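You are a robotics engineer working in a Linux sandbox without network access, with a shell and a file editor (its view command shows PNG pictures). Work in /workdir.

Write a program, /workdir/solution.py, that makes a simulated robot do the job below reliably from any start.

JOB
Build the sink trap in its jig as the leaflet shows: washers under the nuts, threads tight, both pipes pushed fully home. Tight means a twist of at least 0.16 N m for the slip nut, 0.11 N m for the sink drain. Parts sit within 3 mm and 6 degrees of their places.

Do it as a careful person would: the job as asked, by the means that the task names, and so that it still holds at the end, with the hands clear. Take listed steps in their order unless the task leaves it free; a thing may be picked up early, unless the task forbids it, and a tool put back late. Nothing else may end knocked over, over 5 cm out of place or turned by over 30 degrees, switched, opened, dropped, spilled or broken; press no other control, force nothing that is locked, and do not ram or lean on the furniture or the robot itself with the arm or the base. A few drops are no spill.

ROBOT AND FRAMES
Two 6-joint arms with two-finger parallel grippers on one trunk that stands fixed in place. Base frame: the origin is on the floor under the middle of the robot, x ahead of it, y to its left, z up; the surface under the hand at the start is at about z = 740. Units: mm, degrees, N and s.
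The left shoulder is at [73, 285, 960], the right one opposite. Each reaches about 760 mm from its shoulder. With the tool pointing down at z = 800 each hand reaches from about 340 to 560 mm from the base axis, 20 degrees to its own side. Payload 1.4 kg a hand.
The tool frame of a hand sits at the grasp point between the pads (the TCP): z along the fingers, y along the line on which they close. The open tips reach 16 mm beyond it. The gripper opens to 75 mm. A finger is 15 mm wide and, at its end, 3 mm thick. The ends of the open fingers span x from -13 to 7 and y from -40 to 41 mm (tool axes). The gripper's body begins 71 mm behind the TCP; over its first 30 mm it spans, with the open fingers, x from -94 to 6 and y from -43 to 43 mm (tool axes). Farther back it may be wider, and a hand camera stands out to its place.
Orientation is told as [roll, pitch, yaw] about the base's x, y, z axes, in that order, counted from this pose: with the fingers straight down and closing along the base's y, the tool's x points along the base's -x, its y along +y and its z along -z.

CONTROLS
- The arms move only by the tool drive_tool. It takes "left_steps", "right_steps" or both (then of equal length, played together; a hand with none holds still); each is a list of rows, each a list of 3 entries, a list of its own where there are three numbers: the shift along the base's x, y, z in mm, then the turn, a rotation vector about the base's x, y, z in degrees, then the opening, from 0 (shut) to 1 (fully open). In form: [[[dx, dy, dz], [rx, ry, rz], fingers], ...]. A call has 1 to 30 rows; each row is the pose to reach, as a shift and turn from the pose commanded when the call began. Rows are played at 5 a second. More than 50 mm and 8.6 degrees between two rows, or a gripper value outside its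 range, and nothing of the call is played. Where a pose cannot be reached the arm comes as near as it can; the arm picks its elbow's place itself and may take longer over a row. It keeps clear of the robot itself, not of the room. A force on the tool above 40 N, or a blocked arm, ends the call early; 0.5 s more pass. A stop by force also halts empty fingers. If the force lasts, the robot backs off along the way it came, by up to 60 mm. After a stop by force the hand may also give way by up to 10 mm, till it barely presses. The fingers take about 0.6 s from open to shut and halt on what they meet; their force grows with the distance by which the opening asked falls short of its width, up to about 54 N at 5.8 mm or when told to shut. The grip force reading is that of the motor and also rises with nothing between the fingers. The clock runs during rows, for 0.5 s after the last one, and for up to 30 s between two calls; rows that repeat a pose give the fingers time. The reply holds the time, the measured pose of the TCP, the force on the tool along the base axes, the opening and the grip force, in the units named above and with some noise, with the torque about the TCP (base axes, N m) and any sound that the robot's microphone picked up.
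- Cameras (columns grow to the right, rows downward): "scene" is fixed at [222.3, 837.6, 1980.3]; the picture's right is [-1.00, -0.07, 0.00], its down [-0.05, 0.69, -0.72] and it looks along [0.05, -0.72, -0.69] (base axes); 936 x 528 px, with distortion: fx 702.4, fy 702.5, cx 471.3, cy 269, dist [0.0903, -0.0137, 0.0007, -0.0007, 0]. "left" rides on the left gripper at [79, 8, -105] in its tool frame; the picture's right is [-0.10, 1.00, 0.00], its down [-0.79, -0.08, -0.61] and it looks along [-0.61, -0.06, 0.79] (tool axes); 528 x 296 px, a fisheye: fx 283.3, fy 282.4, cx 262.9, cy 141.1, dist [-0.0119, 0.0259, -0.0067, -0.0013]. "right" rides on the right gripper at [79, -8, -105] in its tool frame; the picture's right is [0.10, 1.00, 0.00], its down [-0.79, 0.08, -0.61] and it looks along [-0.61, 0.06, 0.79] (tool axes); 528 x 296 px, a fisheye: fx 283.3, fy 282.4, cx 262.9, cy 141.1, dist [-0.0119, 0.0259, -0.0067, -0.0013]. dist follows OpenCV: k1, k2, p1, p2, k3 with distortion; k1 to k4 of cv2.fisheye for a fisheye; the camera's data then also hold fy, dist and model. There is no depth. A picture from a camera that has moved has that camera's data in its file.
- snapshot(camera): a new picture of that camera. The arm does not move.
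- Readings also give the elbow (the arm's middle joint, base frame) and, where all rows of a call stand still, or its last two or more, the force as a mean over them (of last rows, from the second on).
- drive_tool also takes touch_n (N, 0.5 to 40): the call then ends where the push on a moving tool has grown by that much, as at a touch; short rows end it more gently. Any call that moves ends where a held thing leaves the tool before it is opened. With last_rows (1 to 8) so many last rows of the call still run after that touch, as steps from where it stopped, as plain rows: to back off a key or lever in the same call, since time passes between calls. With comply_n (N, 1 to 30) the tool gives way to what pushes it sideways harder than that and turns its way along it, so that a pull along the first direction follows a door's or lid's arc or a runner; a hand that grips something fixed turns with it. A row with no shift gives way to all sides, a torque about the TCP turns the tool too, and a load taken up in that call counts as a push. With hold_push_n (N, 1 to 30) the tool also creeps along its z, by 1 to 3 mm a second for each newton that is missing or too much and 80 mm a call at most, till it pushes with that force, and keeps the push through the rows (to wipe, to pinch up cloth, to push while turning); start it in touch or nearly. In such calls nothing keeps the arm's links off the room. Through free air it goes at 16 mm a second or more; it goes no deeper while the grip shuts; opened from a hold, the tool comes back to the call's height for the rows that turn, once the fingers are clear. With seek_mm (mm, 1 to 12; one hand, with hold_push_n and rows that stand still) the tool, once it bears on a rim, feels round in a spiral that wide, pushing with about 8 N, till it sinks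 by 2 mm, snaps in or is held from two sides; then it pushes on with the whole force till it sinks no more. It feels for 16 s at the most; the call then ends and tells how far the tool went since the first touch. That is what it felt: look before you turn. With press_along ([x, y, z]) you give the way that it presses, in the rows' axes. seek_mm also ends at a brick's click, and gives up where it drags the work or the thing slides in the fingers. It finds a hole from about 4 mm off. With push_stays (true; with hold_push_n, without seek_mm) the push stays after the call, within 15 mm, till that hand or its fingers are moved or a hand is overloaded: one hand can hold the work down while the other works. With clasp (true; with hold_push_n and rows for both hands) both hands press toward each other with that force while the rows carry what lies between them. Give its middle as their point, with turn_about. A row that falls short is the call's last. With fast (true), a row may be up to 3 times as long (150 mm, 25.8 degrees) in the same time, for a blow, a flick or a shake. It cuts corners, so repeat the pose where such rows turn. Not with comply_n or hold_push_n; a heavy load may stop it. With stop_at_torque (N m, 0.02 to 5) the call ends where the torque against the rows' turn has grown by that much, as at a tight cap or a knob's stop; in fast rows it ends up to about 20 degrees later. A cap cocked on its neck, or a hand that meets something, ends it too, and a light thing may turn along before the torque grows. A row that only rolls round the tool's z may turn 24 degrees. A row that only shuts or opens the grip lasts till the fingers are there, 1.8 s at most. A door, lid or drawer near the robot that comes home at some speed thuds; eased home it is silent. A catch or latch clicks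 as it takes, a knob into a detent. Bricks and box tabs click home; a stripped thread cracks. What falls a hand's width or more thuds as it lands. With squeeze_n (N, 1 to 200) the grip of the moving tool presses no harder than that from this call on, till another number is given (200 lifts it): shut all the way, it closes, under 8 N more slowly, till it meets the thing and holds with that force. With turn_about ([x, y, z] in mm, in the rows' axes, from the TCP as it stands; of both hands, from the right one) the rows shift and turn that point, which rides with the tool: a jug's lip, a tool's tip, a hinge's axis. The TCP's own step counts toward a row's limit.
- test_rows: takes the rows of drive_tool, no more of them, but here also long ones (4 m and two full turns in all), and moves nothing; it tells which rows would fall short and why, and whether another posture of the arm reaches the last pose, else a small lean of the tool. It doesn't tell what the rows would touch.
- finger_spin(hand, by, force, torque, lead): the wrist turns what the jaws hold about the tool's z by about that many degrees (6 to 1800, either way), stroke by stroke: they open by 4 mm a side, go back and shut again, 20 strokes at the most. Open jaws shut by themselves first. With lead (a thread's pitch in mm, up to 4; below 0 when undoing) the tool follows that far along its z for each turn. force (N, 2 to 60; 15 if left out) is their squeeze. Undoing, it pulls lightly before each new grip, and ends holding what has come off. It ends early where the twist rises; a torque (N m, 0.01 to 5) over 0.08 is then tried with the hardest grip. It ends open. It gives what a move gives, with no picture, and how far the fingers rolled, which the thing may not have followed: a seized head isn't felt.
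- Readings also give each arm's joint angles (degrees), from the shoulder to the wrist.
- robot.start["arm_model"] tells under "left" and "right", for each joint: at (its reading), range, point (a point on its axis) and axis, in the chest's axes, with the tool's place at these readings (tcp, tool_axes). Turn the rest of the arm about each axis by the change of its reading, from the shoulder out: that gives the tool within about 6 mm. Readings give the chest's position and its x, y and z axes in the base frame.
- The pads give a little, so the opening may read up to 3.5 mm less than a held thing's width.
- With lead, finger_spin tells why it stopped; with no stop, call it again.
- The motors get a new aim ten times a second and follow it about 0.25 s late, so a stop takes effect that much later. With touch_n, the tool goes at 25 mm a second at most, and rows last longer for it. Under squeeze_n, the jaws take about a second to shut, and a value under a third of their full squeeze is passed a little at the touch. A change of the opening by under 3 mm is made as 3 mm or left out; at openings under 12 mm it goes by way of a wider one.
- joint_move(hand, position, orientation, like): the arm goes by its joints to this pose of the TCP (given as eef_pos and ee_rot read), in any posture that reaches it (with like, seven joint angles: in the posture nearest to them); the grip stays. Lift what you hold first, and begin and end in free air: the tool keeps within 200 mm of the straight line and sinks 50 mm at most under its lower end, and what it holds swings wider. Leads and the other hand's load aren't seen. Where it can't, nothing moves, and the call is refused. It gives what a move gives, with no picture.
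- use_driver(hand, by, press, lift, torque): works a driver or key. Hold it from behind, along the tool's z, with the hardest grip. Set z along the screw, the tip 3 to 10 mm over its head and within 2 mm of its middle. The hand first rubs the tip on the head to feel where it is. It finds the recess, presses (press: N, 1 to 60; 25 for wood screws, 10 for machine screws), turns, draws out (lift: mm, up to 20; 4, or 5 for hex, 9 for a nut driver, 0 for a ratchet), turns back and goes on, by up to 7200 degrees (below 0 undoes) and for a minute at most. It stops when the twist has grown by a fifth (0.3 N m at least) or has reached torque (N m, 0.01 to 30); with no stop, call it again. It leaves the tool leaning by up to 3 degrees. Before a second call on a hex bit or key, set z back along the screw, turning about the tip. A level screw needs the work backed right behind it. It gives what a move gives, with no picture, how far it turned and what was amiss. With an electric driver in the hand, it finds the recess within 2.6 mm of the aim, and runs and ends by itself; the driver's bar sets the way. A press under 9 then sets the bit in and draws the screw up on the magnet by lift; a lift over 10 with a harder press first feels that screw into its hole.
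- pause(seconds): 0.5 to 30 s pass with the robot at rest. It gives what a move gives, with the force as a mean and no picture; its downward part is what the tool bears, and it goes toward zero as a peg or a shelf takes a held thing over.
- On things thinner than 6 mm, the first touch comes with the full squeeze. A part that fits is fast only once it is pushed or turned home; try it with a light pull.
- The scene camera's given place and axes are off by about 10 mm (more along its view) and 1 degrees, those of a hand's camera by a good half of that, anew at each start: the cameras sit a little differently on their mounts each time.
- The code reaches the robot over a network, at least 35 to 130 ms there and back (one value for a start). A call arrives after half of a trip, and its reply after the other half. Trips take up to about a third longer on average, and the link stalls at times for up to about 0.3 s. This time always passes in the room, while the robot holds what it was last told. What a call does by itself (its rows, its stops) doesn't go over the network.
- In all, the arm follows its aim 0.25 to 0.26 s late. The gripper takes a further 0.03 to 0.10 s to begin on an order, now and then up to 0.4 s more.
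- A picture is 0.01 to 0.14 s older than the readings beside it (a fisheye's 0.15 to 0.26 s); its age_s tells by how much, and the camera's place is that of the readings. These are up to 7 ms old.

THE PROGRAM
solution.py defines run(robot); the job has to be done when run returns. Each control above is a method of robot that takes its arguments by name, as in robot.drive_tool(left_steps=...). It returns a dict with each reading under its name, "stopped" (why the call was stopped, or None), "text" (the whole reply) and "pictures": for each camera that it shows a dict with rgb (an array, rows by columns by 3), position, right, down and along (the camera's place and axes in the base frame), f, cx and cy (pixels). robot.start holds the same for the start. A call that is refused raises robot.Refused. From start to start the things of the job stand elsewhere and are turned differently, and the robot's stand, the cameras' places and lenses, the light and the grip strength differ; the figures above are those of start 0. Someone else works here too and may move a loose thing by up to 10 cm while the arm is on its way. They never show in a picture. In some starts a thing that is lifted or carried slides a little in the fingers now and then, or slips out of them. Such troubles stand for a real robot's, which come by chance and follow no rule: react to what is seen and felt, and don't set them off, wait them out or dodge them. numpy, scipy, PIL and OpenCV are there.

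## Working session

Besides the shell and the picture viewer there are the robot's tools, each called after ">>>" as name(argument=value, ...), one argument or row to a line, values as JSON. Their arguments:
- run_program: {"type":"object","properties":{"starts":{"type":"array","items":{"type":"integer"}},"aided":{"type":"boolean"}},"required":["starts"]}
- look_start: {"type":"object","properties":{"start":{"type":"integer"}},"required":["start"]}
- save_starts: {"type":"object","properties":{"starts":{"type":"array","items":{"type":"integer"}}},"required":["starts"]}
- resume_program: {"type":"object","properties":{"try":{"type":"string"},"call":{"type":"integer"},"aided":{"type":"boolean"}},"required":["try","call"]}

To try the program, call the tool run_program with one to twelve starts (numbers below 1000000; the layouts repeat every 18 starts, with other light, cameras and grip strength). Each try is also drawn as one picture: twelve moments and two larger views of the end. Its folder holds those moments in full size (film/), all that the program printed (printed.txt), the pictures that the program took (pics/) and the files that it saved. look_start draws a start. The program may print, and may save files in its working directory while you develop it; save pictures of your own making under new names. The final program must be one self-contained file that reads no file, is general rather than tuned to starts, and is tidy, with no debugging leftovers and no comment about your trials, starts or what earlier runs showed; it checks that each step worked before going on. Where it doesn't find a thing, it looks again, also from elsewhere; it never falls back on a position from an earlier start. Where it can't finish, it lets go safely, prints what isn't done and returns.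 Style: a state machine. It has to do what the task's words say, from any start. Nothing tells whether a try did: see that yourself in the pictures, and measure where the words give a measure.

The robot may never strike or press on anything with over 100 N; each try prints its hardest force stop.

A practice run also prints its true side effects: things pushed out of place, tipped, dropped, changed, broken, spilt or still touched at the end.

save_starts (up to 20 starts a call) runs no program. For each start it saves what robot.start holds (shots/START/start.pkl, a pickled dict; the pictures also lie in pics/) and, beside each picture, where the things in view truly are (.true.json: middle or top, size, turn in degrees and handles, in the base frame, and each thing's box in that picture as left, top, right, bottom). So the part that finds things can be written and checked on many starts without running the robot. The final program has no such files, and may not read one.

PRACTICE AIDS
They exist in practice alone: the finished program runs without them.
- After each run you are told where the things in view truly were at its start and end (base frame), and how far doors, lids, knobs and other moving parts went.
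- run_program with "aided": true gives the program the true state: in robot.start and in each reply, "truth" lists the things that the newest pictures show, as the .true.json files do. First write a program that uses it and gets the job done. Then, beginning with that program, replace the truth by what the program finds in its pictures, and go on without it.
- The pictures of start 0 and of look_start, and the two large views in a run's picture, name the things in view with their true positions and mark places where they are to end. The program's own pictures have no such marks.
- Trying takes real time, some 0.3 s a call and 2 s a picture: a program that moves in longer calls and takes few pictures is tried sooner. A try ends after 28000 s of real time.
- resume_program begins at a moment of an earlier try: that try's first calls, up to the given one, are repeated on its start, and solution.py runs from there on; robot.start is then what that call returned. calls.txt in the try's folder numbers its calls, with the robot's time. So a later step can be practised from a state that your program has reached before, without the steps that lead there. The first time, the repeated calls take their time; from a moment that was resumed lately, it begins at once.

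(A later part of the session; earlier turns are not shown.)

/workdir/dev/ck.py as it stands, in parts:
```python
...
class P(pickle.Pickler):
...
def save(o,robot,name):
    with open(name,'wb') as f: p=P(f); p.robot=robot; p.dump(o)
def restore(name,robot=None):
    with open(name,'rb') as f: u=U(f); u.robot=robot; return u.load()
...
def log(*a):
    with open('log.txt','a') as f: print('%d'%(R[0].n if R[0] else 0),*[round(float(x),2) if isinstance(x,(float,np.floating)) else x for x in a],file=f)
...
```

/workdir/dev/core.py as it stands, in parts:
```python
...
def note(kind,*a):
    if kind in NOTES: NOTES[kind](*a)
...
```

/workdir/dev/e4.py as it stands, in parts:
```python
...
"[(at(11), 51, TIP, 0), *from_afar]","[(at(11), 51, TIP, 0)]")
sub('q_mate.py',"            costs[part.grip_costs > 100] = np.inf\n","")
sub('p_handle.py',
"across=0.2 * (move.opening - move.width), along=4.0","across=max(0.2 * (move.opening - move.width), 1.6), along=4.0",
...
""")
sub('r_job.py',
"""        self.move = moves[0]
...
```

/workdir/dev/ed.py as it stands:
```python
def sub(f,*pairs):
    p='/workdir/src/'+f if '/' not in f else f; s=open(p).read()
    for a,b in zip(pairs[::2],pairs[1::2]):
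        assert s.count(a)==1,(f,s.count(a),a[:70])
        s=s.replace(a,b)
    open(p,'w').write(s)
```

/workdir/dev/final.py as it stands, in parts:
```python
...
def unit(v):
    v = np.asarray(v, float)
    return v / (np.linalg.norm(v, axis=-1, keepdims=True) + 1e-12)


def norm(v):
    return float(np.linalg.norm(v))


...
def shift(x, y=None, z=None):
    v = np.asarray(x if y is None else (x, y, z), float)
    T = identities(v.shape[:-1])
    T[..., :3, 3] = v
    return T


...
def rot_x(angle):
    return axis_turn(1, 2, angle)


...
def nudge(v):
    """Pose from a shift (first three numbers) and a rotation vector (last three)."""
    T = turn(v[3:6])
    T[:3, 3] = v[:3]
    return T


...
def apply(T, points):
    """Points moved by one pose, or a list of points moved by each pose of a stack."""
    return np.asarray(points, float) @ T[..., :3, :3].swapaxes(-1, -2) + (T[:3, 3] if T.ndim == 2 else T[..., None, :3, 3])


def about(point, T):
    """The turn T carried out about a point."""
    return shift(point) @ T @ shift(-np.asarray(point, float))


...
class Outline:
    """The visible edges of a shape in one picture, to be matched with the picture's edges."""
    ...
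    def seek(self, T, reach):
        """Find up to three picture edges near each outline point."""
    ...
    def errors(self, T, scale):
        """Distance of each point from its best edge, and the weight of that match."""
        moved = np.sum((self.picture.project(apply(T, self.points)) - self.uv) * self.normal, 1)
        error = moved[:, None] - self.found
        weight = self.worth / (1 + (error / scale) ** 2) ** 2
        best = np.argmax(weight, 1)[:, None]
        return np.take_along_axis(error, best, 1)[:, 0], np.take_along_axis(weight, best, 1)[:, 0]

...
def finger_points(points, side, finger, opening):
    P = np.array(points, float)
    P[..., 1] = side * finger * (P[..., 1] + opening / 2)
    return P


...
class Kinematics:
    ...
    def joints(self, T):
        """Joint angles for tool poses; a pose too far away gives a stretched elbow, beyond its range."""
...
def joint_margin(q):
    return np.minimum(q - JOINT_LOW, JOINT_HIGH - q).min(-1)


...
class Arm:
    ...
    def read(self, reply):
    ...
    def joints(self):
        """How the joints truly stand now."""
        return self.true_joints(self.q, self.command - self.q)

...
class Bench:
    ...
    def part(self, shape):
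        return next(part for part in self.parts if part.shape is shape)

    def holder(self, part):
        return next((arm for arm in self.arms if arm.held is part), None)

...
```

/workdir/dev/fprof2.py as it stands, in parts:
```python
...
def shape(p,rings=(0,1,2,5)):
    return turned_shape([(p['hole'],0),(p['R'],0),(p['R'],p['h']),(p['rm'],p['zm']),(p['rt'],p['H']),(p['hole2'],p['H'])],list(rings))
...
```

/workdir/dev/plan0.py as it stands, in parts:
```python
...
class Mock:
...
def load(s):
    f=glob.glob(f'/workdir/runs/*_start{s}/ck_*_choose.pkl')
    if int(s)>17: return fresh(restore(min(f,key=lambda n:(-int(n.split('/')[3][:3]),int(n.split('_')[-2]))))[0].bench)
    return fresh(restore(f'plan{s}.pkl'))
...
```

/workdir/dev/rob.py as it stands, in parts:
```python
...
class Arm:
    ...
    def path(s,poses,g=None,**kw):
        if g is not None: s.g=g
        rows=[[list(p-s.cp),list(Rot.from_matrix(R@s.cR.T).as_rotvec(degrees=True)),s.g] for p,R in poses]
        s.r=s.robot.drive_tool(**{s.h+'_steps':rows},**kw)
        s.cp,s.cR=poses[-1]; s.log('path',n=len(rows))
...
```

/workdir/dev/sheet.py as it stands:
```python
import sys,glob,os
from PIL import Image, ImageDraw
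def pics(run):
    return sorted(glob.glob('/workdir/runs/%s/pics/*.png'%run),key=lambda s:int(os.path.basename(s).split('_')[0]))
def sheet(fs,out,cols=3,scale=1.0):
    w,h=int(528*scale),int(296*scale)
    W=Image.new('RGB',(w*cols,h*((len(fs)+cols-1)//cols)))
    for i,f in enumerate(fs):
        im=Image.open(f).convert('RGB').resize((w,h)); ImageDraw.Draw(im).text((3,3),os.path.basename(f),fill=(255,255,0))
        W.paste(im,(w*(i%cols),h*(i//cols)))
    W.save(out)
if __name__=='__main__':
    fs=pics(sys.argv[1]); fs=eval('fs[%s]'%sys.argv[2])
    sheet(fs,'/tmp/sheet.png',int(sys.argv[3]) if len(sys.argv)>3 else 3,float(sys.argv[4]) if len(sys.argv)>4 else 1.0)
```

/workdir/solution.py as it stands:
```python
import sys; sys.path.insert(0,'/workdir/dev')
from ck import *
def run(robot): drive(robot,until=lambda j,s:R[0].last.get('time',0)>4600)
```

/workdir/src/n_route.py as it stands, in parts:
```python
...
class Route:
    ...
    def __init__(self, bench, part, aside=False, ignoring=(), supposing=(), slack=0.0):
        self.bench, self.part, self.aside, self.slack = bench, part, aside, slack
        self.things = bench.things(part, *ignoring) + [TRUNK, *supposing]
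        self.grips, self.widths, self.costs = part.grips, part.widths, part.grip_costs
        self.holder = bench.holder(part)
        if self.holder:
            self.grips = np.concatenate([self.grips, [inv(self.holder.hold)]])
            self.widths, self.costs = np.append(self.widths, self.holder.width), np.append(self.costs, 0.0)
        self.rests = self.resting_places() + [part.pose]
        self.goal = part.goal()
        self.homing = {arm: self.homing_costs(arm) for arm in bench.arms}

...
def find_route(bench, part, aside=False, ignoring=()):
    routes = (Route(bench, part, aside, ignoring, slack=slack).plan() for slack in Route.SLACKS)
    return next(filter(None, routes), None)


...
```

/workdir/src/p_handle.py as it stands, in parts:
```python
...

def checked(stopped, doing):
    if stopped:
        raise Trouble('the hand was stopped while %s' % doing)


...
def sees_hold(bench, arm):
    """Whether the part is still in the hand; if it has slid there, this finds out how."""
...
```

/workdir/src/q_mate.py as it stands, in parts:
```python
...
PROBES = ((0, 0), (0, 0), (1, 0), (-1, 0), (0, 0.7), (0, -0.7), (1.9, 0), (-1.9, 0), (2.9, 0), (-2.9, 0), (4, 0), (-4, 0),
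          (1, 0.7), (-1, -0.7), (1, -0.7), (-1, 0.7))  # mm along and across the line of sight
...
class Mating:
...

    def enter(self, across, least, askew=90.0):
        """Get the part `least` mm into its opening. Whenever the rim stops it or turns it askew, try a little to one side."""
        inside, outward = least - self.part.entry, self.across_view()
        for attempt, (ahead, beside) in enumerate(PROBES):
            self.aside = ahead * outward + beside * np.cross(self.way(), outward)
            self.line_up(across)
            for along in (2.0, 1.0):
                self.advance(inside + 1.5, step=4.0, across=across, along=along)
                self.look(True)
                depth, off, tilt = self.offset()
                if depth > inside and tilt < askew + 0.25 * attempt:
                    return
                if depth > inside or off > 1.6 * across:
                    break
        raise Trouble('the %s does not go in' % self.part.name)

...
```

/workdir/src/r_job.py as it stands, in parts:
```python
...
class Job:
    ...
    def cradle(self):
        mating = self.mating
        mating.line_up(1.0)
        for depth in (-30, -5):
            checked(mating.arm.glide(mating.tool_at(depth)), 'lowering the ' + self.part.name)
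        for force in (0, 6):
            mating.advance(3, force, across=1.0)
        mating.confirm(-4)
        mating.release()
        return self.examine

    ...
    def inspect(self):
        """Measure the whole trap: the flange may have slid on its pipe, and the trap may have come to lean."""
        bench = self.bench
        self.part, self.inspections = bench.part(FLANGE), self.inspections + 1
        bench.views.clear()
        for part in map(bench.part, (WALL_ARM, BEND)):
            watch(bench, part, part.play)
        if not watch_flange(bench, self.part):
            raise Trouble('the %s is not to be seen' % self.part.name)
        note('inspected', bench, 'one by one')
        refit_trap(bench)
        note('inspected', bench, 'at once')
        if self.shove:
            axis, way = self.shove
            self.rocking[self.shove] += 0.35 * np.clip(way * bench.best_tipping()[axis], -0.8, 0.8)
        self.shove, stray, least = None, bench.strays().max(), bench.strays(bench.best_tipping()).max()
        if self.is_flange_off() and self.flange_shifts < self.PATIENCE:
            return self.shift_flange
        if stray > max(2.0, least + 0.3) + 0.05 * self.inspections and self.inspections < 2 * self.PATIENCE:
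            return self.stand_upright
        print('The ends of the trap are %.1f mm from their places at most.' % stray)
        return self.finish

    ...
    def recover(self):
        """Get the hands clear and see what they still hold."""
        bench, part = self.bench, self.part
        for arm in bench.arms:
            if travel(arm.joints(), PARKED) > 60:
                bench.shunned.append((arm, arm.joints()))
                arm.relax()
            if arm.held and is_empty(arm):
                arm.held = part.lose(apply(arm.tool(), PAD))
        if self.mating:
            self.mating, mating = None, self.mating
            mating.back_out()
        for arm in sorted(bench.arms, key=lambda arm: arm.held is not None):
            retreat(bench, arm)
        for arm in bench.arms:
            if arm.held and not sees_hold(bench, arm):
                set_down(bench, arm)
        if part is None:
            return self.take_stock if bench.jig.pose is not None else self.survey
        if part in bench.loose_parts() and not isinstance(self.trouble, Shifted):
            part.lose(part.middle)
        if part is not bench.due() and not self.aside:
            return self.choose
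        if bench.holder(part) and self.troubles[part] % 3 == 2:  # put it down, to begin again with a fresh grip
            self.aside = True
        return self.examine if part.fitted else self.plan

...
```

```bash
cd /workdir/dev; python - <<'EOF'
from sheet import *
import numpy as np
fs=pics('080_start226'); n=lambda f:int(os.path.basename(f).split('_')[0])
W=Image.new('RGB',(1440,640))
# pictures with blue between the fingers
sel=[]
for f in fs:
    a=np.asarray(Image.open(f).convert('RGB')).astype(int)[60:140,215:315]
    if ((a[...,2]-a[...,0])>35).mean()>.12: sel.append(f)
print([n(f) for f in sel][:400:4])
pick=[sel[i] for i in np.linspace(0,len(sel)-1,8).astype(int)]
pick[1]=sel[1]; pick[2]=sel[4]
for i,f in enumerate(pick):
    im=Image.open(f).convert('RGB').crop((220,50,310,130)).resize((360,320),Image.BICUBIC).rotate(180); ImageDraw.Draw(im).text((3,3),os.path.basename(f),fill=(255,255,0)); W.paste(im,(360*(i%4),320*(i//4)))
W.save('/tmp/sheet.png')
EOF
```

```text
[507, 528, 548, 565, 587, 605, 627, 639, 654, 669, 683, 703, 727, 743, 757, 770, 916, 939, 970, 994, 1024, 1046, 1110, 1134, 1151, 1169, 1193, 1218, 1243, 1260, 1320, 1350, 1381, 1411, 1441, 1472, 1502, 1637, 1768, 1800, 1829, 1863, 1890]
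```

View /tmp/sheet.png

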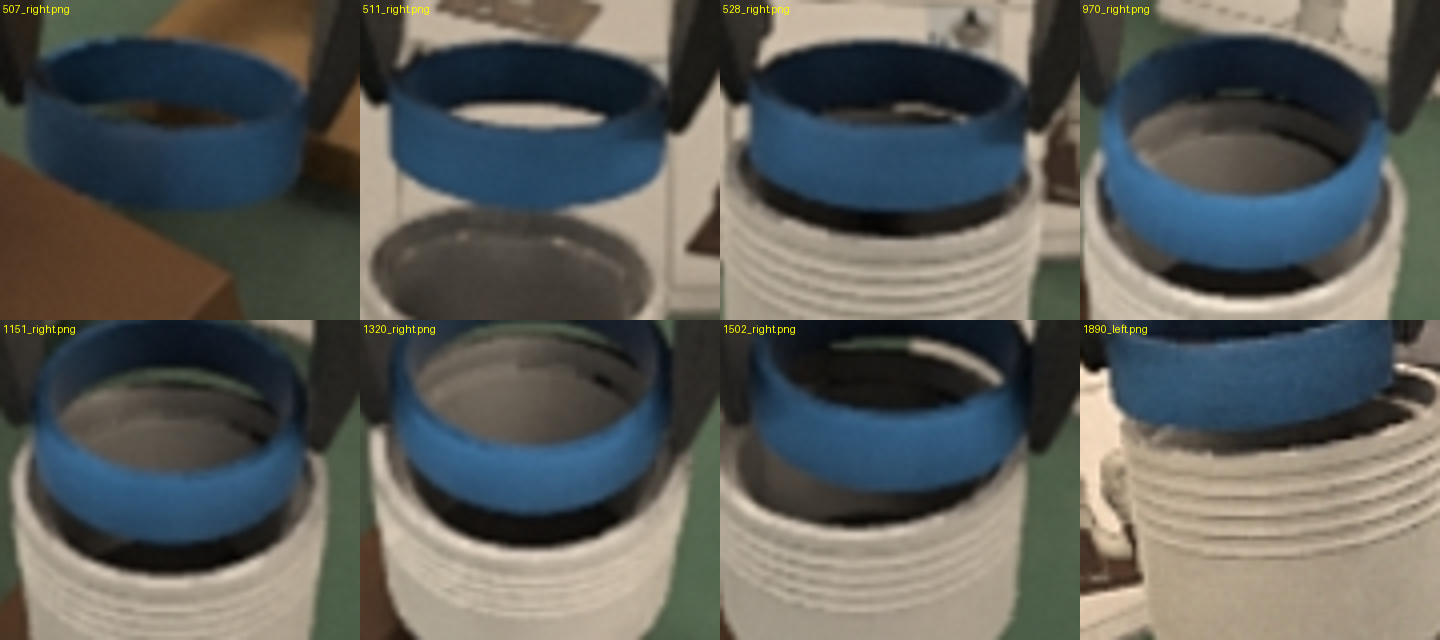

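```bash
cd /workdir/dev; grep -n "^def restore\|^def save" -A7 ck.py rob.py 2>/dev/null | cut -c1-200 | head -30; cat > t31.py <<'EOF'
from plan0 import *
import ck
def low(arm):
    tips=np.vstack([finger_points(FINGER_TIP,arm.side,f,arm.opening) for f in (-1,1)]); P=apply(inv(arm.hold),tips); return P[:5,2].min(),P[5:,2].min()
for d in sorted(glob.glob('/workdir/runs/080_*'))+sorted(glob.glob('/workdir/runs/077_*')):
    L=open(d+'/log.txt').read().split('\n'); out=[]
    for i,l in enumerate(L):
        if 'STATE drop_in slip washer' in l:
            n=int(l.split()[0]); f=d+'/ck_%d_drop_in.pkl'%n
            j=next(k for k in range(i+1,len(L)) if 'STATE' in L[k]); deep=max([float(x.split()[3]) for x in L[i:j] if ' look depth' in x] or [0])
            job,_=restore(f,Mock()); a=job.mating.arm; out.append('(%.1f %.1f) deepest %.1f n=%d%s;'%(*low(a),deep,int(L[j].split()[0])-n,' T' if 'recover' in L[j] else ''))
    print(d[-12:],*out)
EOF
python t31.py 2>&1 | tail -22
```

```text
ck.py:14:def save(o,robot,name):
ck.py-15-    with open(name,'wb') as f: p=P(f); p.robot=robot; p.dump(o)
ck.py:16:def restore(name,robot=None):
ck.py-17-    with open(name,'rb') as f: u=U(f); u.robot=robot; return u.load()
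ck.py-18-class Proxy:
ck.py-19-    def __init__(s,robot,n=0): s.r,s.n,s.start,s.Refused,s.last,s.truth=robot,n,robot.start,robot.Refused,robot.start,None
ck.py-20-    def __getattr__(s,k):
ck.py-21-        def f(**a):
ck.py-22-            s.n+=1; r=getattr(s.r,k)(**a)
ck.py-23-            if k!='snapshot': s.last=r
--
rob.py:7:def save(): pickle.dump(LOG,open('log.pkl','wb'))
rob.py-8-class Arm:
rob.py-9-    def __init__(s,robot,h): s.robot=robot; s.h=h; s.r=robot.start; s.g=1; s.cp=s.p; s.cR=s.R
rob.py-10-    @property
rob.py-11-    def p(s): return np.array(s.r[s.h+'_eef_pos'])
rob.py-12-    @property
rob.py-13-    def R(s): return rpy(s.r[s.h+'_ee_rot'])
rob.py-14-    @property
080_start222 (2.7 2.8) deepest 0.6 n=22; (2.0 2.6) deepest 1.0 n=23;
080_start223 (2.4 2.3) deepest 0.8 n=45; (4.5 3.8) deepest 0.1 n=18; (3.2 3.1) deepest 0.6 n=76; (3.0 3.1) deepest 0.7 n=41;
080_start224 (3.5 3.1) deepest 0.4 n=25; (2.8 2.6) deepest 1.1 n=19;
080_start225 (3.6 3.8) deepest 0.6 n=22; (4.4 4.6) deepest -0.6 n=38;
080_start226 (2.1 2.6) deepest -3.5 n=250 T; (3.3 3.1) deepest -4.1 n=125 T; (2.5 3.5) deepest -4.2 n=402 T; (1.8 1.9) deepest -3.2 n=25 T; (1.7 1.7) deepest -3.4 n=22;
080_start227 (3.7 4.1) deepest 0.9 n=30; (3.3 3.2) deepest 0.2 n=22;
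077_start180 (3.9 4.2) deepest 1.3 n=24; (3.9 3.9) deepest -0.1 n=22;
077_start181 (3.3 3.1) deepest 1.0 n=21; (3.6 3.4) deepest 1.0 n=47;
077_start182 (4.2 3.8) deepest 0.8 n=20; (3.2 3.3) deepest 0.4 n=29;
077_start183 (3.8 3.7) deepest 1.6 n=54; (3.2 3.3) deepest 1.0 n=39;
077_start184 (2.1 2.1) deepest 0.6 n=31; (2.7 3.0) deepest 0.5 n=42; (3.2 3.5) deepest 1.2 n=22;
077_start185 (1.9 1.8) deepest -0.6 n=18; (2.9 2.2) deepest -1.0 n=371 T; (1.5 0.6) deepest -0.7 n=134; (3.3 3.1) deepest 0.4 n=43;
077_start186 (2.8 2.7) deepest -0.1 n=56; (3.2 2.8) deepest 0.7 n=23;
077_start187 (2.6 2.8) deepest 0.5 n=26; (2.4 2.8) deepest 0.7 n=22;
077_start188 (2.9 2.9) deepest 0.6 n=21; (3.1 3.1) deepest 0.9 n=29;
077_start189 (3.0 3.3) deepest -0.4 n=30; (4.2 4.6) deepest 0.4 n=27;
077_start190 (3.1 3.4) deepest 1.3 n=35; (4.1 3.5) deepest 2.5 n=20;
077_start191 (3.8 3.9) deepest 0.4 n=29; (4.0 4.1) deepest 0.2 n=23;
```

```bash
cd /workdir/dev; ls ../runs/080_start226/g | grep jpg | sed 's/.jpg//' | sort -n | awk '$1>455 && $1<560' | tr '\n' ' '; python - <<'EOF'
from PIL import Image, ImageDraw
import glob,os
def near(run,k): return min(glob.glob('/workdir/runs/%s/g/*.jpg'%run),key=lambda f:abs(int(os.path.basename(f)[:-4])-k))
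L=open('/workdir/runs/080_start227/log.txt').read().split('\n'); ok=[int(l.split()[0]) for l in L if ' look depth' in l and 400<int(l.split()[0])<0 ]
n0=[int(l.split()[0]) for l in L if 'STATE drop_in slip washer' in l][0]
fs=[near('080_start226',k) for k in (484,497,1100,1745)]+[near('080_start227',n0+k) for k in (0,18)]
ims=[Image.open(f) for f in fs]; print(ims[0].size)
w,h=ims[0].size; s=480/w; W=Image.new('RGB',(1440,int(2*h*s)))
for i,(f,im) in enumerate(zip(fs,ims)):
    im=im.resize((480,int(h*s))); ImageDraw.Draw(im).text((3,3),f[-22:],fill=(255,255,0)); W.paste(im,(480*(i%3),int(h*s)*(i//3)))
W.save('/tmp/sheet.png')
EOF
awk '$1>=857 && $1<=935' ../runs/080_start226/log.txt | grep -v "#gauge" | cut -c1-140 | head -50
```

```text
456 457 461 466 475 477 481 484 493 497 500 504 510 514 523 527 530 535 537 541 544 553 (900, 690)
857    look depth -13.9 side 6.4 tilt 4.5 F [-2.  0. -1.] roll -3.9
857 STATE drop_in slip washer t=1578 cpu=237
859    look depth -9.9 side 0.8 tilt 0.7 F [-6. -2. -1.] roll -3.7
868    look depth -7.4 side 1.3 tilt 0.8 F [-2. -0. -1.] roll -3.6
877   ROLLED 0.78 0.83 0.06
877    look depth -6.6 side 0.6 tilt 4.0 F [ 2.  0. -1.] roll -3.3
878    advance 0 depth -6.7 side 1.1 tilt 4.0 F [-0.  0.  1.] roll -3.3
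879    advance 0 depth -6.6 side 0.2 tilt 3.9 F [2. 1. 2.] roll -3.3
880    look depth -6.6 side 0.7 tilt 3.9 F [2. 1. 2.] roll -3.3
881    advance 0 depth -6.8 side 0.7 tilt 4.0 F [0. 0. 1.] roll -3.3
882    advance 0 depth -6.8 side 1.0 tilt 4.1 F [-1. -0. -0.] roll -3.3
883    look depth -6.7 side 0.6 tilt 4.0 F [-1. -0. -0.] roll -3.3
892    look depth -7.5 side 1.7 tilt 0.6 F [-3. -1. -1.] roll -3.4
901    look depth -7.4 side 1.3 tilt 0.5 F [0. 0. 0.] roll -3.3
910    look depth -7.4 side 0.1 tilt 0.4 F [-1. -2. -1.] roll -3.4
911    advance 0 depth -7.0 side 0.7 tilt 0.4 F [0. 1. 2.] roll -3.4
912    advance 0 depth -7.2 side 0.4 tilt 0.5 F [-2.  0.  1.] roll -3.4
913    look depth -7.3 side 0.3 tilt 0.8 F [-2.  0.  1.] roll -3.2
914    advance 0 depth -7.1 side 1.5 tilt 0.9 F [-2.  0.  1.] roll -3.2
915    advance 0 depth -7.0 side 1.3 tilt 0.7 F [-3. -1. -0.] roll -3.2
916    look depth -7.3 side 0.5 tilt 0.8 F [-3. -1. -0.] roll -3.2
925    look depth -7.3 side 1.4 tilt 0.9 F [-1. -0. -1.] roll -3.3
934    look depth -7.3 side 0.9 tilt 0.5 F [4. 2. 2.] roll -3.3
```

View /tmp/sheet.png

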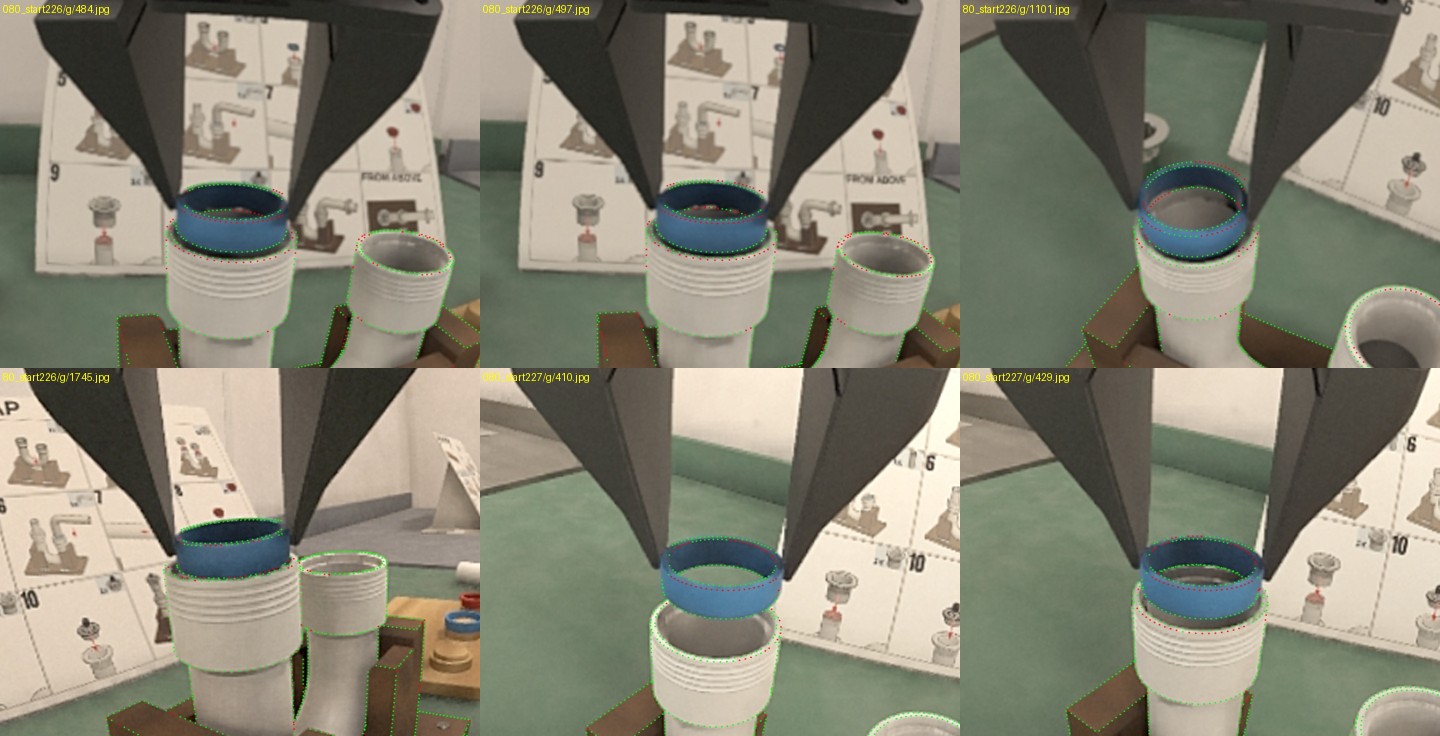

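```bash
cd /workdir/runs; grep -n "tap" ../dev/ck.py | cut -c1-260; head -3 080_start226/lag.txt; for r in "476 484" "908 916" "1741 1750"; do set -- $r; awk -v a=$1 -v b=$2 '$1>=a && $1<=b' 080_start226/lag.txt 080_start226/log.txt | grep -i "tap" | cut -c1-200; echo; done; cd ../dev; cat > t32.py <<'EOF'
from plan0 import *
for run,ns in (('080_start226',(294,461,711,857,982,1039,1441,1729,1754)),('080_start227',(410,)),('080_start222',None)):
    for f in sorted(glob.glob('/workdir/runs/%s/ck_*'%run),key=lambda f:int(f.split('ck_')[1].split('_')[0])):
        n=int(f.split('ck_')[1].split('_')[0])
        if (ns and n in ns) or (not ns and 'drop_in' in f):
            job,_=restore(f,Mock()); a=job.mating.arm if job.mating else job.bench.arms[1]
            print(f[-30:],a.name,a.in_step,'q',a.q.round(0),'margin %.0f'%joint_margin(a.joints()),'lead',(a.command-a.q).round(1),'\n    bias',a.bias,'band',a.more_band,'tap',a.more_tap.round(1).tolist())
EOF
python t32.py
```

```text
-1 -1 -39.59 -0.01 103.18 84.31 89.69 0.01 -1.0 1.0 1.0 1.0 -0.0 0.0 -0.59 0.95 0.39 0.55 -0.26 0.44
-1 -1 -20.32 -15.44 111.67 61.79 90.31 -0.01 1.0 -1.0 1.0 -1.0 0.0 0.0 0.45 -0.64 0.91 -0.76 0.24 0.46
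-1 -1 -0.14 0.42 103.07 84.09 89.52 0.07 1.0 1.0 -1.0 1.0 -0.0 0.0 0.37 0.59 -1.17 0.73 -0.07 0.37



080_start226/ck_294_cradle.pkl right True q [  0.  31.  77.  54.  70. -42.] margin 40 lead [-0.3  0.9  0.7 -1.1 -0.9  0.4] 
    bias [-0.03 -0.18 -0.07 -0.17  0.    0.02] band [ 0.14 -0.   -0.21  0.02 -0.16 -0.03] tap [[-0.1, 0.0, 0.0, -0.1, -0.3, 0.0], [0.0, 0.6, -0.2, 1.2, 1.5, -0.1]]
80_start226/ck_461_drop_in.pkl right True q [ 21.  32.  83.  42. 117.  31.] margin 52 lead [ 0.1  1.1  1.1 -1.4  0.6 -0.6] 
    bias [-0.06 -0.11 -0.21 -0.1  -0.03 -0.04] band [ 0.07  0.1  -0.05  0.06 -0.23 -0.05] tap [[-0.1, -0.2, 0.0, -0.2, -0.1, -0.0], [-0.0, -0.3, -0.2, 0.6, 0.8, -0.2]]
80_start226/ck_711_recover.pkl right True q [ 18.  41.  68.  57. 111.  34.] margin 37 lead [-0.1  0.3 -0.3 -0.   0.  -0.2] 
    bias [-0.06 -0.11 -0.21 -0.1  -0.03 -0.04] band [ 0.07  0.1  -0.05  0.06 -0.23 -0.05] tap [[-0.1, -0.2, 0.0, -0.4, 1.0, 0.0], [0.0, 0.0, -0.2, 1.5, 0.5, 0.1]]
80_start226/ck_857_drop_in.pkl right True q [15. 35. 77. 46. 93.  1.] margin 47 lead [-0.4  1.3 -0.1 -0.6 -0.6 -0.5] 
    bias [-0.03 -0.05 -0.47  0.29 -0.04 -0.09] band [ 0.06  0.05 -0.05  0.2  -0.14 -0.04] tap [[-0.1, -0.3, 0.0, -0.2, 0.9, 0.0], [-0.1, -0.2, -0.2, 1.5, 0.3, -0.1]]
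80_start226/ck_982_recover.pkl right True q [15. 59. 35. 81. 94.  1.] margin 12 lead [-0.1  1.4 -3.   1.3 -0.  -0.2] 
    bias [-0.03 -0.05 -0.47  0.29 -0.04 -0.09] band [ 0.06  0.05 -0.05  0.2  -0.14 -0.04] tap [[-0.1, -0.7, 0.0, -0.3, 1.0, 0.1], [-0.1, 1.5, -0.2, 0.8, 0.3, 0.2]]
0_start226/ck_1039_drop_in.pkl right True q [14. 29. 87. 35. 87. -9.] margin 59 lead [-0.4  1.1  0.5 -0.8 -0.5 -0.4] 
    bias [-0.05 -0.   -0.41  0.11 -0.05 -0.09] band [ 0.09  0.02 -0.03  0.22 -0.15 -0.04] tap [[0.1, -0.6, -0.1, -0.3, 0.6, -0.0], [-0.1, 1.2, -0.2, 0.8, 0.0, 0.2]]
0_start226/ck_1441_recover.pkl right True q [14. 40. 71. 52. 89. -5.] margin 42 lead [ 0.1  0.2 -0.1  0.2 -0.8 -0.1] 
    bias [-0.05 -0.   -0.41  0.11 -0.05 -0.09] band [ 0.09  0.02 -0.03  0.22 -0.15 -0.04] tap [[0.1, -0.5, -0.1, 0.4, 1.5, -0.2], [1.2, 1.5, -0.1, 1.5, 0.6, 0.6]]
0_start226/ck_1729_drop_in.pkl left True q [46. 65. 31. 40. 85. -3.] margin 9 lead [ 0.2  1.5 -1.2 -0.7 -0.6 -0.6] 
    bias [ 0.06 -0.15 -0.2  -0.   -0.05  0.02] band [ 0.2   0.02 -0.02 -0.06 -0.01  0.1 ] tap [[-0.1, -0.1, -0.1, -0.3, -0.1, -0.2], [-0.2, -0.4, 0.0, -0.0, 0.2, -0.2]]
0_start226/ck_1754_recover.pkl left True q [45. 67. 29. 39. 86. -4.] margin 7 lead [ 0.   0.2 -0.9  0.3 -0.1 -0.2] 
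    bias [ 0.06 -0.15 -0.2  -0.   -0.05  0.02] band [ 0.2   0.02 -0.02 -0.06 -0.01  0.1 ] tap [[-0.1, -0.4, -0.1, -0.5, -0.1, -0.0], [-0.2, -0.2, 0.0, 0.5, 0.1, 0.1]]
80_start227/ck_410_drop_in.pkl right True q [25. 32. 81. 36. 87. -2.] margin 52 lead [ 0.3  1.5 -1.2 -0.6 -0.6 -0.5] 
    bias [-0.   -0.11 -0.02 -0.19 -0.09  0.01] band [ 0.17  0.18 -0.12 -0.06 -0.08  0.09] tap [[-0.2, -0.1, 0.0, 0.2, -0.3, -0.2], [0.0, -0.2, 0.0, 0.1, 0.1, -0.2]]
80_start222/ck_219_drop_in.pkl right True q [34. 33. 86. 15. 86. -6.] margin 65 lead [ 0.4  1.2 -1.3 -0.7  0.4  0.4] 
    bias [ 0.03 -0.12 -0.15 -0.12  0.06  0.08] band [ 0.08  0.04 -0.09  0.06 -0.03  0.04] tap [[-0.0, -0.0, -0.0, 0.1, -0.1, -0.1], [0.0, -0.1, 0.0, 0.1, -0.2, -0.2]]
80_start222/ck_277_drop_in.pkl right True q [28. 32. 88. 24. 88. -4.] margin 65 lead [ 0.2  1.1 -0.9 -1.  -0.4 -0.5] 
    bias [ 0.01 -0.11 -0.14 -0.14 -0.01  0.05] band [ 0.08  0.04 -0.12  0.07 -0.05  0.04] tap [[-0.1, 0.1, -0.0, 0.1, -0.1, -0.1], [0.0, -0.3, 0.0, 0.0, -0.1, -0.3]]
80_start222/ck_949_drop_in.pkl right True q [33. 30. 76. 28. 93.  3.] margin 55 lead [ 0.3  1.3 -1.3 -0.8 -0.2  0.5] 
    bias [ 0.05 -0.16 -0.04 -0.08  0.02  0.09] band [ 0.06  0.08 -0.06  0.15 -0.13  0.  ] tap [[-0.3, -0.0, -0.1, 0.1, 0.3, 0.2], [-0.2, -0.1, 0.0, 0.4, 0.2, -0.2]]
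0_start222/ck_1188_drop_in.pkl left True q [30. 20. 84. 24. 85. -0.] margin 62 lead [-0.2 -1.5  1.  -1.2 -0.6 -0.4] 
    bias [ 0.05 -0.13 -0.1  -0.19 -0.06  0.11] band [ 0.1   0.06 -0.07  0.07  0.04  0.04] tap [[-0.1, 0.3, -0.2, 0.0, -0.0, -0.1], [-0.3, -0.2, 0.0, 0.2, 0.1, -0.5]]
```

```bash
cd /workdir/dev; grep -n "def n_gauge" -A16 ck.py | cut -c1-240; awk '$1>=857 && $1<=982 && /#gauge/' ../runs/080_start226/log.txt | cut -c1-200 | head -24
```

```text
37:def n_gauge(g,pic,outs,poses,x):
38-    log('#gauge',g.arm.name[0],' '.join('%s %.2f/%d'%(t.name.split()[-1],s,o.count) for (t,s),o in zip(g.support.items(),outs)),'drift',x[:6].round(1),*[w for t,v in zip(g.doubts,x[6:].reshape(-1,6)) for w in (t.name.split()[-1],v.round(
39-    os.makedirs('g',exist_ok=True); c=copy.copy(pic); c.arm=None
40-    with open('g/%d.pkl'%(R[0].n if R[0] else 0),'wb') as f: pickle.dump((c,[(t.name,T) for t,T in zip(g.support,poses)]),f)
41-    cv2.imwrite('g/%d.jpg'%(R[0].n if R[0] else 0),draw(pic,list(zip(outs,poses)),3,box=((263,120),300,230))[...,::-1])
42-def n_spotted(p,s,T,pic):
43-    log('  spotted',p.name,s,difference(p.pose@shift(p.shape.middle),T@shift(p.shape.middle)).round(1))
44-    os.makedirs('g',exist_ok=True); c=copy.copy(pic); c.arm=None; U=inv(pic.pose)@T
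45-    with open('g/%d.pkl'%R[0].n,'wb') as f: pickle.dump((c,[('before',inv(pic.pose)@p.pose),(p.name,U)]),f)
46-    cv2.imwrite('g/%d.jpg'%R[0].n,draw(pic,[(Outline(pic,p.shape,U),U)],3,box=((263,120),300,230))[...,::-1])
47-NOTES.update(gauge=n_gauge,reached=lambda a,left,d:log('  reached',left,d.round(1)),closed=lambda a,w:log('  closed',a.opening,w,R[0].last[a.name+'_grip_force']),
48-    spotted=n_spotted,plan=lambda p,ms:log('PLAN',p.name,' | '.join(map(desc,ms)) if ms else None),log=log)
49-def checkpoint(job,state):
50-    keep=job.bench.pictures; job.bench.pictures=keep if state=='take_stock' else []
51-    save((job,state),R[0],'ck_%d_%s.pkl'%(R[0].n,state)); job.bench.pictures=keep
52-def begin(robot,ck=None):
53-    """ck: (try, call)"""
857 #gauge r jig 0.89/46 bend 0.89/298 washer 0.72/174 drift [ 0.2  0.1 -0.1 -0.4  0.7 -0.2] washer [ 4.8 -0.9 -0.2 -2.8 -2.6 -0.5] bend [ 1.1 -0.2 -0.2 -1.3 -0.7 -0.3]
859 #gauge r jig 0.79/71 bend 0.83/307 washer 0.69/175 drift [-0.1  0.  -0.1  0.2 -0.4 -0. ] washer [ 0.   0.1 -0.  -0.6  0.  -1.2] bend [-0.1  0.1  0.  -0.1  0.2  0.3]
868 #gauge r jig 0.92/86 bend 0.83/324 washer 0.68/171 drift [-0.1 -0.1 -0.   0.  -0.1 -0. ] washer [-0.3 -0.  -0.4  0.3 -1.2  0.3] bend [-0.1  0.  -0.1  0.   0.2  0.1]
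877 #gauge r jig 0.89/89 bend 0.87/317 washer 0.75/178 drift [ 0.  -0.  -0.  -0.  -0.1 -0. ] washer [ 0.   0.1 -0.8  0.2 -3.9  0.2] bend [-0.1  0.1 -0.1 -0.1  0.3 -0.1]
880 #gauge r jig 0.91/90 bend 0.89/327 washer 0.74/175 drift [-0.1  0.   0.  -0.   0.   0.1] washer [ 0.1 -0.1 -0.3 -0.1 -0.1 -0.3] bend [ 0.   0.1 -0.1  0.1 -0.   0.1]
883 #gauge r jig 0.90/90 bend 0.87/330 washer 0.75/175 drift [-0.  0.  0.  0. -0. -0.] washer [ 0.1 -0.  -0.1 -0.4  0.1  0.1] bend [ 0.   0.1 -0.  -0.   0.   0. ]
892 #gauge r jig 0.90/96 bend 0.89/304 washer 0.71/178 drift [-0.   0.  -0.1  0.1  0.  -0. ] washer [ 0.1  0.  -0.1 -0.   0.3  0.1] bend [ 0.   0.2 -0.  -0.  -0.2 -0. ]
901 #gauge r jig 0.93/94 bend 0.88/327 washer 0.70/175 drift [ 0.1 -0.  -0.   0.  -0.1  0. ] washer [-0.1 -0.  -0.1  0.1 -0.4 -0.1] bend [ 0.   0.  -0.  -0.   0.2  0. ]
910 #gauge r jig 0.92/91 bend 0.90/321 washer 0.65/176 drift [-0.1  0.   0.   0.   0.1 -0.1] washer [-0.1  0.  -0.1  0.2 -0.3 -0.1] bend [-0.   0.1 -0.  -0.  -0.1  0. ]
913 #gauge r jig 0.90/92 bend 0.93/301 washer 0.62/175 drift [-0. -0.  0. -0. -0.  0.] washer [ 0.1  0.  -0.1  0.2  0.9  0.1] bend [-0.   0.  -0.  -0.2  0.1 -0. ]
916 #gauge r jig 0.90/91 bend 0.91/319 washer 0.67/177 drift [ 0.1 -0.   0.   0.1 -0.1  0. ] washer [-0.1  0.  -0.3  0.2 -0.3 -0. ] bend [ 0.1  0.  -0.  -0.2  0.  -0.1]
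925 #gauge r jig 0.94/88 bend 0.89/316 washer 0.69/176 drift [-0.  -0.   0.  -0.   0.1 -0. ] washer [-0.2  0.  -0.3 -0.2 -0.1  0.2] bend [ 0.   0.  -0.  -0.1 -0.1  0.1]
934 #gauge r jig 0.92/90 bend 0.90/329 washer 0.67/172 drift [ 0.  -0.  -0.  -0.  -0.   0.1] washer [-0.1 -0.  -0.3 -0.1 -0.2  0. ] bend [-0.  -0.  -0.   0.   0.1  0. ]
943 #gauge r jig 0.94/93 bend 0.91/329 washer 0.67/173 drift [-0.1  0.   0.   0.   0.1 -0. ] washer [-0.1  0.  -0.1  0.  -0.2  0. ] bend [-0.   0.   0.   0.1 -0.2 -0. ]
946 #gauge r jig 0.95/93 bend 0.91/329 washer 0.71/170 drift [ 0.   0.   0.  -0.  -0.1  0. ] washer [ 0.1 -0.  -0.2 -0.  -0.1 -0.1] bend [ 0.   0.1  0.  -0.2  0.2 -0. ]
955 #gauge r jig 0.93/101 bend 0.88/336 washer 0.69/176 drift [-0.1 -0.   0.   0.  -0.  -0. ] washer [-0.4  0.  -0.6 -0.6 -2.6  0.1] bend [-0.1  0.2 -0.   0.7 -0.1  0. ]
964 #gauge r jig 0.93/114 bend 0.87/340 washer 0.55/177 drift [ 0.  -0.   0.1 -0.1  0.  -0. ] washer [ 0.3 -0.1 -0.   0.4 -1.6  0.4] bend [-0.1  0.1 -0.  -0.1  0.1 -0. ]
970 #gauge r jig 0.89/112 bend 0.89/342 washer 0.64/176 drift [-0.  -0.1  0.2 -0.1  0.  -0. ] washer [-1.7  0.1 -0.2 -0.1 -4.1  0.5] bend [-0.1  0.   0.1 -0.  -0.   0. ]
973 #gauge r jig 0.92/119 bend 0.92/330 washer 0.56/179 drift [ 0.1 -0.1  0.3 -0.1 -0.  -0. ] washer [-0.5 -0.   0.5  0.3 -0.7  0.1] bend [-0.1  0.1  0.1 -0.1  0.2 -0.1]
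982 #gauge r jig 0.66/152 bend 0.87/283 washer 0.76/167 drift [-0.2  0.2  0.2  1.1 -0.3 -0.3] washer [-0.9  0.2 -4.1  0.8  1.2  0. ] bend [-0.2  0.2  0.1 -1.2 -0.6  0.4]
```

```bash
cd /workdir/dev; cat > t33.py <<'EOF'
from plan0 import *
from multiprocessing import Pool
FLIP=about(WASHER.middle,rot_x(180))
def score(p,T):
    best=None
    for d in (-5,0,5):
        U=shift(d*unit(T[:3,3]))@T
        for st in ((3,2),(2,2)):
            o=Outline(p,WASHER,U,spacing=1.5); x,_=fit(lambda x:[U@nudge(x)],[o],[6,6,6,3,3,1],st); U=U@nudge(x)
        o=Outline(p,WASHER,U,spacing=1.5); o.seek(U,2); e,w=o.errors(U,.7); s=w.mean()
        if best is None or s>best[0]: best=(s,norm(apply(U,WASHER.middle))-norm(apply(T,WASHER.middle)))
    return best
def one(d):
    L=open(d+'/log.txt').read().split('\n'); out=[]
    for i,l in enumerate(L):
        if 'STATE drop_in slip washer' in l:
            ns=[int(x.split()[0]) for x in L[max(i-12,0):i+8] if '#gauge' in x and ' washer ' in x and 'drift' in x and x.count('washer')>1][-4:]; r=[]
            for n in ns:
                p,poses=pickle.load(open(d+'/g/%d.pkl'%n,'rb')); T=min([T for k,T in poses if 'washer' in k],key=lambda T:norm(T[:3,3]))
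                a,b=score(p,T),score(p,T@FLIP); r.append('%+.2f(%+.0f %+.0f)'%(a[0]/b[0]-1,a[1],b[1]))
            out.append(d[-3:]+' '+l.split()[0]+' '+' '.join(r))
    return out
if __name__=='__main__':
    with Pool(2) as pool:
        for o in pool.map(one,sorted(glob.glob('/workdir/runs/080_*'))+sorted(glob.glob('/workdir/runs/077_*'))): print('\n'.join(o))
EOF
time python t33.py
```

```text
222 219 -0.05(-0 +3) -0.08(-1 +3) -0.06(-0 +2) -0.05(+0 +2)
222 277 +0.03(-0 +4) +0.03(+1 +1) +0.05(+1 +1) +0.07(+0 +2)
223 349 -0.10(-1 +4) -0.14(-1 +4) -0.14(-1 +3) +0.10(+5 +8)
223 418 +0.18(+1 +1) +0.29(+1 +0) +0.03(-0 +0) -0.00(-1 -0)
223 491 +0.00(+1 +1) -0.01(+2 +1) -0.05(+1 -0) +0.01(-0 +0)
223 591 +0.13(+0 +1) +0.09(-0 +2) +0.12(-0 +2) +0.07(-0 +2)
224 317 +0.15(-0 +6) +0.04(+0 +3) -0.00(+0 +2) +0.04(-0 +2)
224 367 +0.11(-1 +4) +0.00(+1 +2) -0.04(+1 +2) -0.05(+1 +2)
225 894 +0.18(+0 -0) +0.11(+0 -1) +0.15(-0 -1) +0.19(-0 -1)
225 946 +0.34(-0 -1) +0.39(-0 -0) +0.49(-1 -1) +0.19(-0 +0)
226 461 -0.10(-1 +5) -0.03(-1 +4) -0.06(-1 +5) -0.05(-2 -2)
226 857 -0.00(-1 +5) -0.05(-0 +6) -0.05(-0 +5) +0.01(-0 +6)
226 1039 -0.11(+0 +6) -0.12(+0 +6) -0.22(+0 +6) -0.02(-1 +5)
226 1729 -0.09(+1 +1) -0.08(-1 +2) -0.15(-1 +3) -0.13(-1 +2)
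226 1797 -0.05(-5 -1) -0.09(-2 +1) -0.17(-3 -0) -0.20(-3 +2)
227 410 +0.04(+1 +1) -0.03(+1 -0) +0.02(-1 +1) +0.02(-1 +0)
227 463 +0.43(+0 -6) +0.36(-0 -1) +0.20(-0 -0) +0.17(-1 +3)
180 220 +0.61(+0 -0) +0.61(-0 -1) +0.61(-1 +2) +0.79(-0 -4)
180 377 +0.45(+0 -1) +0.66(-0 +1) +0.82(+0 +1) +0.55(+0 -2)
181 234 +0.09(+1 +5) +0.13(+1 +3) +0.10(+1 +3) +0.17(+1 -3)
181 283 +0.03(+0 -0) +0.08(-0 -1) +0.05(-1 -1) +0.18(-1 -1)
182 266 +0.08(+0 -0) +0.11(+0 -1) +0.20(-0 -1) +0.11(-0 -1)
182 320 +0.30(+1 -2) +0.29(+1 -3) +0.21(+0 -4) +0.27(+1 -3)
183 232 +0.06(+0 +0) +0.14(+0 -1) +0.11(-0 -1) +0.09(-0 +0)
183 316 +0.04(+1 +1) +0.03(+1 +1) +0.01(+1 +1) +0.09(+5 +0)
184 223 -0.07(+0 +3) -0.03(+0 +2) -0.06(+0 +2) -0.02(+0 +2)
184 276 +0.06(+0 +0) -0.01(-0 -0) +0.05(-0 -0) -0.02(-2 -0)
184 466 +0.05(+1 +5) +0.02(+2 +3) +0.05(+1 +3) -0.06(-1 +4)
185 307 +0.02(+0 +2) -0.08(-0 +1) -0.14(-1 +1) -0.12(-1 +1)
185 351 +0.09(-15 +0) -0.02(-2 +1) +0.09(-15 -2) +0.23(-15 -0)
185 728 +0.03(+1 +4) -0.00(+1 +4) -0.07(-1 +4) -0.08(+0 +4)
185 912 -0.10(-0 +3) -0.11(+0 +3) -0.11(-0 +3) -0.12(-0 +3)
186 221 -0.14(-2 +2) -0.12(-0 +3) -0.13(-1 +2) -0.12(-0 +2)
186 311 +0.09(-0 +5) -0.02(+1 +2) +0.01(+1 +2) +0.05(+1 +2)
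187 273 -0.02(-0 +3) -0.09(-0 +4) -0.11(-1 +3) -0.18(-1 +3)
187 330 +0.19(+0 -4) +0.16(+1 -4) +0.16(+0 -4) +0.22(+0 -4)
188 233 +0.14(+0 +7) +0.02(+0 +3) +0.02(+1 +4) -0.01(+1 +4)
188 290 -0.07(+0 +1) -0.02(+1 +1) +0.02(+1 +0) +0.02(+1 +0)
189 358 -0.09(+0 +0) +0.08(-1 -0) +0.21(-2 +3) +0.20(-2 +3)
189 417 -0.08(+1 -1) +0.19(-0 -1) +0.23(-1 +3) +0.14(-1 +2)
190 278 -0.05(+1 -0) +0.04(-3 +2) +0.03(-2 +2) +0.07(-1 +3)
190 336 -0.03(+3 +3) -0.01(+2 +1) -0.03(+2 +1) -0.04(-4 +3)
191 522 +0.00(+1 -0) -0.06(-0 -1) +0.08(-2 -1) +0.01(-2 +0)
191 576 +0.16(+0 -1) +0.10(-0 -2) +0.21(-1 -1) +0.08(-2 -0)
real	0m15.349s
user	0m27.691s
sys	0m0.278s
```

```bash
cd /workdir/dev && cat > /tmp/e3.py <<'EOF'
from ed import sub
sub('p_handle.py',
"""def checked(stopped, doing):
""",
"""class UpsideDown(Trouble):
    def __str__(self):
        return 'the %s does not go in, and may have landed upside down' % self.args[0].name


def checked(stopped, doing):
""")
sub('r_job.py',
"""        mating = self.mating
        mating.enter(0.5, min(0.73 * self.part.entry, 5), askew=4.0)
""",
"""        mating, part = self.mating, self.part
        may_have_fallen = part.shape is WASHER and part.last_seen is not None  # its two ends look alike
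        try:
            mating.enter(0.5, min(0.73 * part.entry, 5), askew=4.0, tries=8 if may_have_fallen else None)
        except Trouble as trouble:
            raise UpsideDown(part) if may_have_fallen else trouble
""",
"""        if bench.holder(part) and self.troubles[part] % 3 == 2:  # put it down, to begin again with a fresh grip
""",
"""        holder = bench.holder(part)
        if holder and isinstance(self.trouble, UpsideDown):
            holder.hold = holder.hold @ about(part.shape.middle, rot_x(180))
            sees_hold(bench, holder)
        elif holder and self.troubles[part] % 3 == 2:  # put it down, to begin again with a fresh grip
""",
"0.35 * np.clip(way","0.5 * np.clip(way")
sub('q_mate.py',"def enter(self, across, least, askew=90.0):","def enter(self, across, least, askew=90.0, tries=None):",
"enumerate(PROBES):","enumerate(PROBES[:tries]):")
EOF
PYTHONPATH=. python /tmp/e3.py; grep -n "passable" ../src/*.py | cut -c1-200; cat > t34.py <<'EOF'
from plan0 import *
import ck
for n in (715,985,1445,1759):
    job,_=restore('/workdir/runs/080_start226/ck_%d_plan.pkl'%n,Mock()); b=job.bench; p=job.part; a=b.holder(p)
    a.hold=a.hold@about(p.shape.middle,rot_x(180)); t=time.time(); ms=find_route(b,p,False)
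    print(n,a.name,'tool origin in washer',apply(inv(a.hold),CORNER).round(1),' | '.join(map(ck.desc,ms)) if ms else None,'%.0f s'%(time.time()-t))
EOF
python t34.py; grep -n "def hand_over\|def passes\|def pass" -A30 ../src/n_route.py | head -70
```

```text
../src/k_parts.py:17:    def __init__(self, name, shape, colour, weight, tilts, stretches, is_round=True, squeeze=200.0, passable=True):
../src/k_parts.py:18:        self.weight, self.squeeze, self.passable = weight, squeeze, passable
../src/k_parts.py:22:        self.leeway = 1.6 if passable else 0.8
../src/k_parts.py:120:    washers = [Part('slip washer', WASHER, BLUE, 0.0, (0,), [(at(7.5), 38, CORNER, 0)], squeeze=5.0, passable=False)
../src/k_parts.py:136:    gasket = Part('gasket', GASKET, RED, 0.0, (0, 180), by_wall, squeeze=5.0, passable=False)
../src/k_parts.py:141:    strainer = Part('strainer', STRAINER, CHROME, 0.2, (0, 35, 69), [(at(27), 12.6, TIP, 0)], passable=False)
../src/n_route.py:180:        if (self.part.passable or self.slack > 4) and not self.aside:
715 right tool origin in washer [ 3.6 -1.5  6.7] pass>l z14 | place l z14 t69 j3=80 o22 0 s
985 right tool origin in washer [-6.2  1.2 10.5] pass>l z14 | place l z14 t68 j3=78 o22 0 s
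1445 right tool origin in washer [-2.4  0.7 13.7] pass>l z15 | place l z15 t63 j3=72 o22 1 s
1759 left tool origin in washer [ 0.4 -1.   4.8] pass>r z15 | place r z15 t29 j3=83 o22 1 s
```

```bash
cd /workdir/dev && timeout 200 python t_mock.py 15 2>&1 | tail -4; python build.py | tail -2 && cp final.py ../solution.py && rm -rf ../bak/src_081 && cp -r ../src ../bak/src_081 && cp final.py ../bak/final_081.py; python -c "
import ast,sys; s=open('/workdir/solution.py').read(); ast.parse(s); g={}; exec(s,g); print('ok', 'run' in g, 'open(' in s, 'note(' in s)"
```

```text
The trap is built.
15 sim 1054 cpu 47 568
[2.75 1.5 ] -> [-0.3  1.5]
[-0.45  1.5 ] -> [-0.45 -0.2 ]
unused local edges eye
3645 lines; longest 140 ; over 140: 0
ok True False False
```

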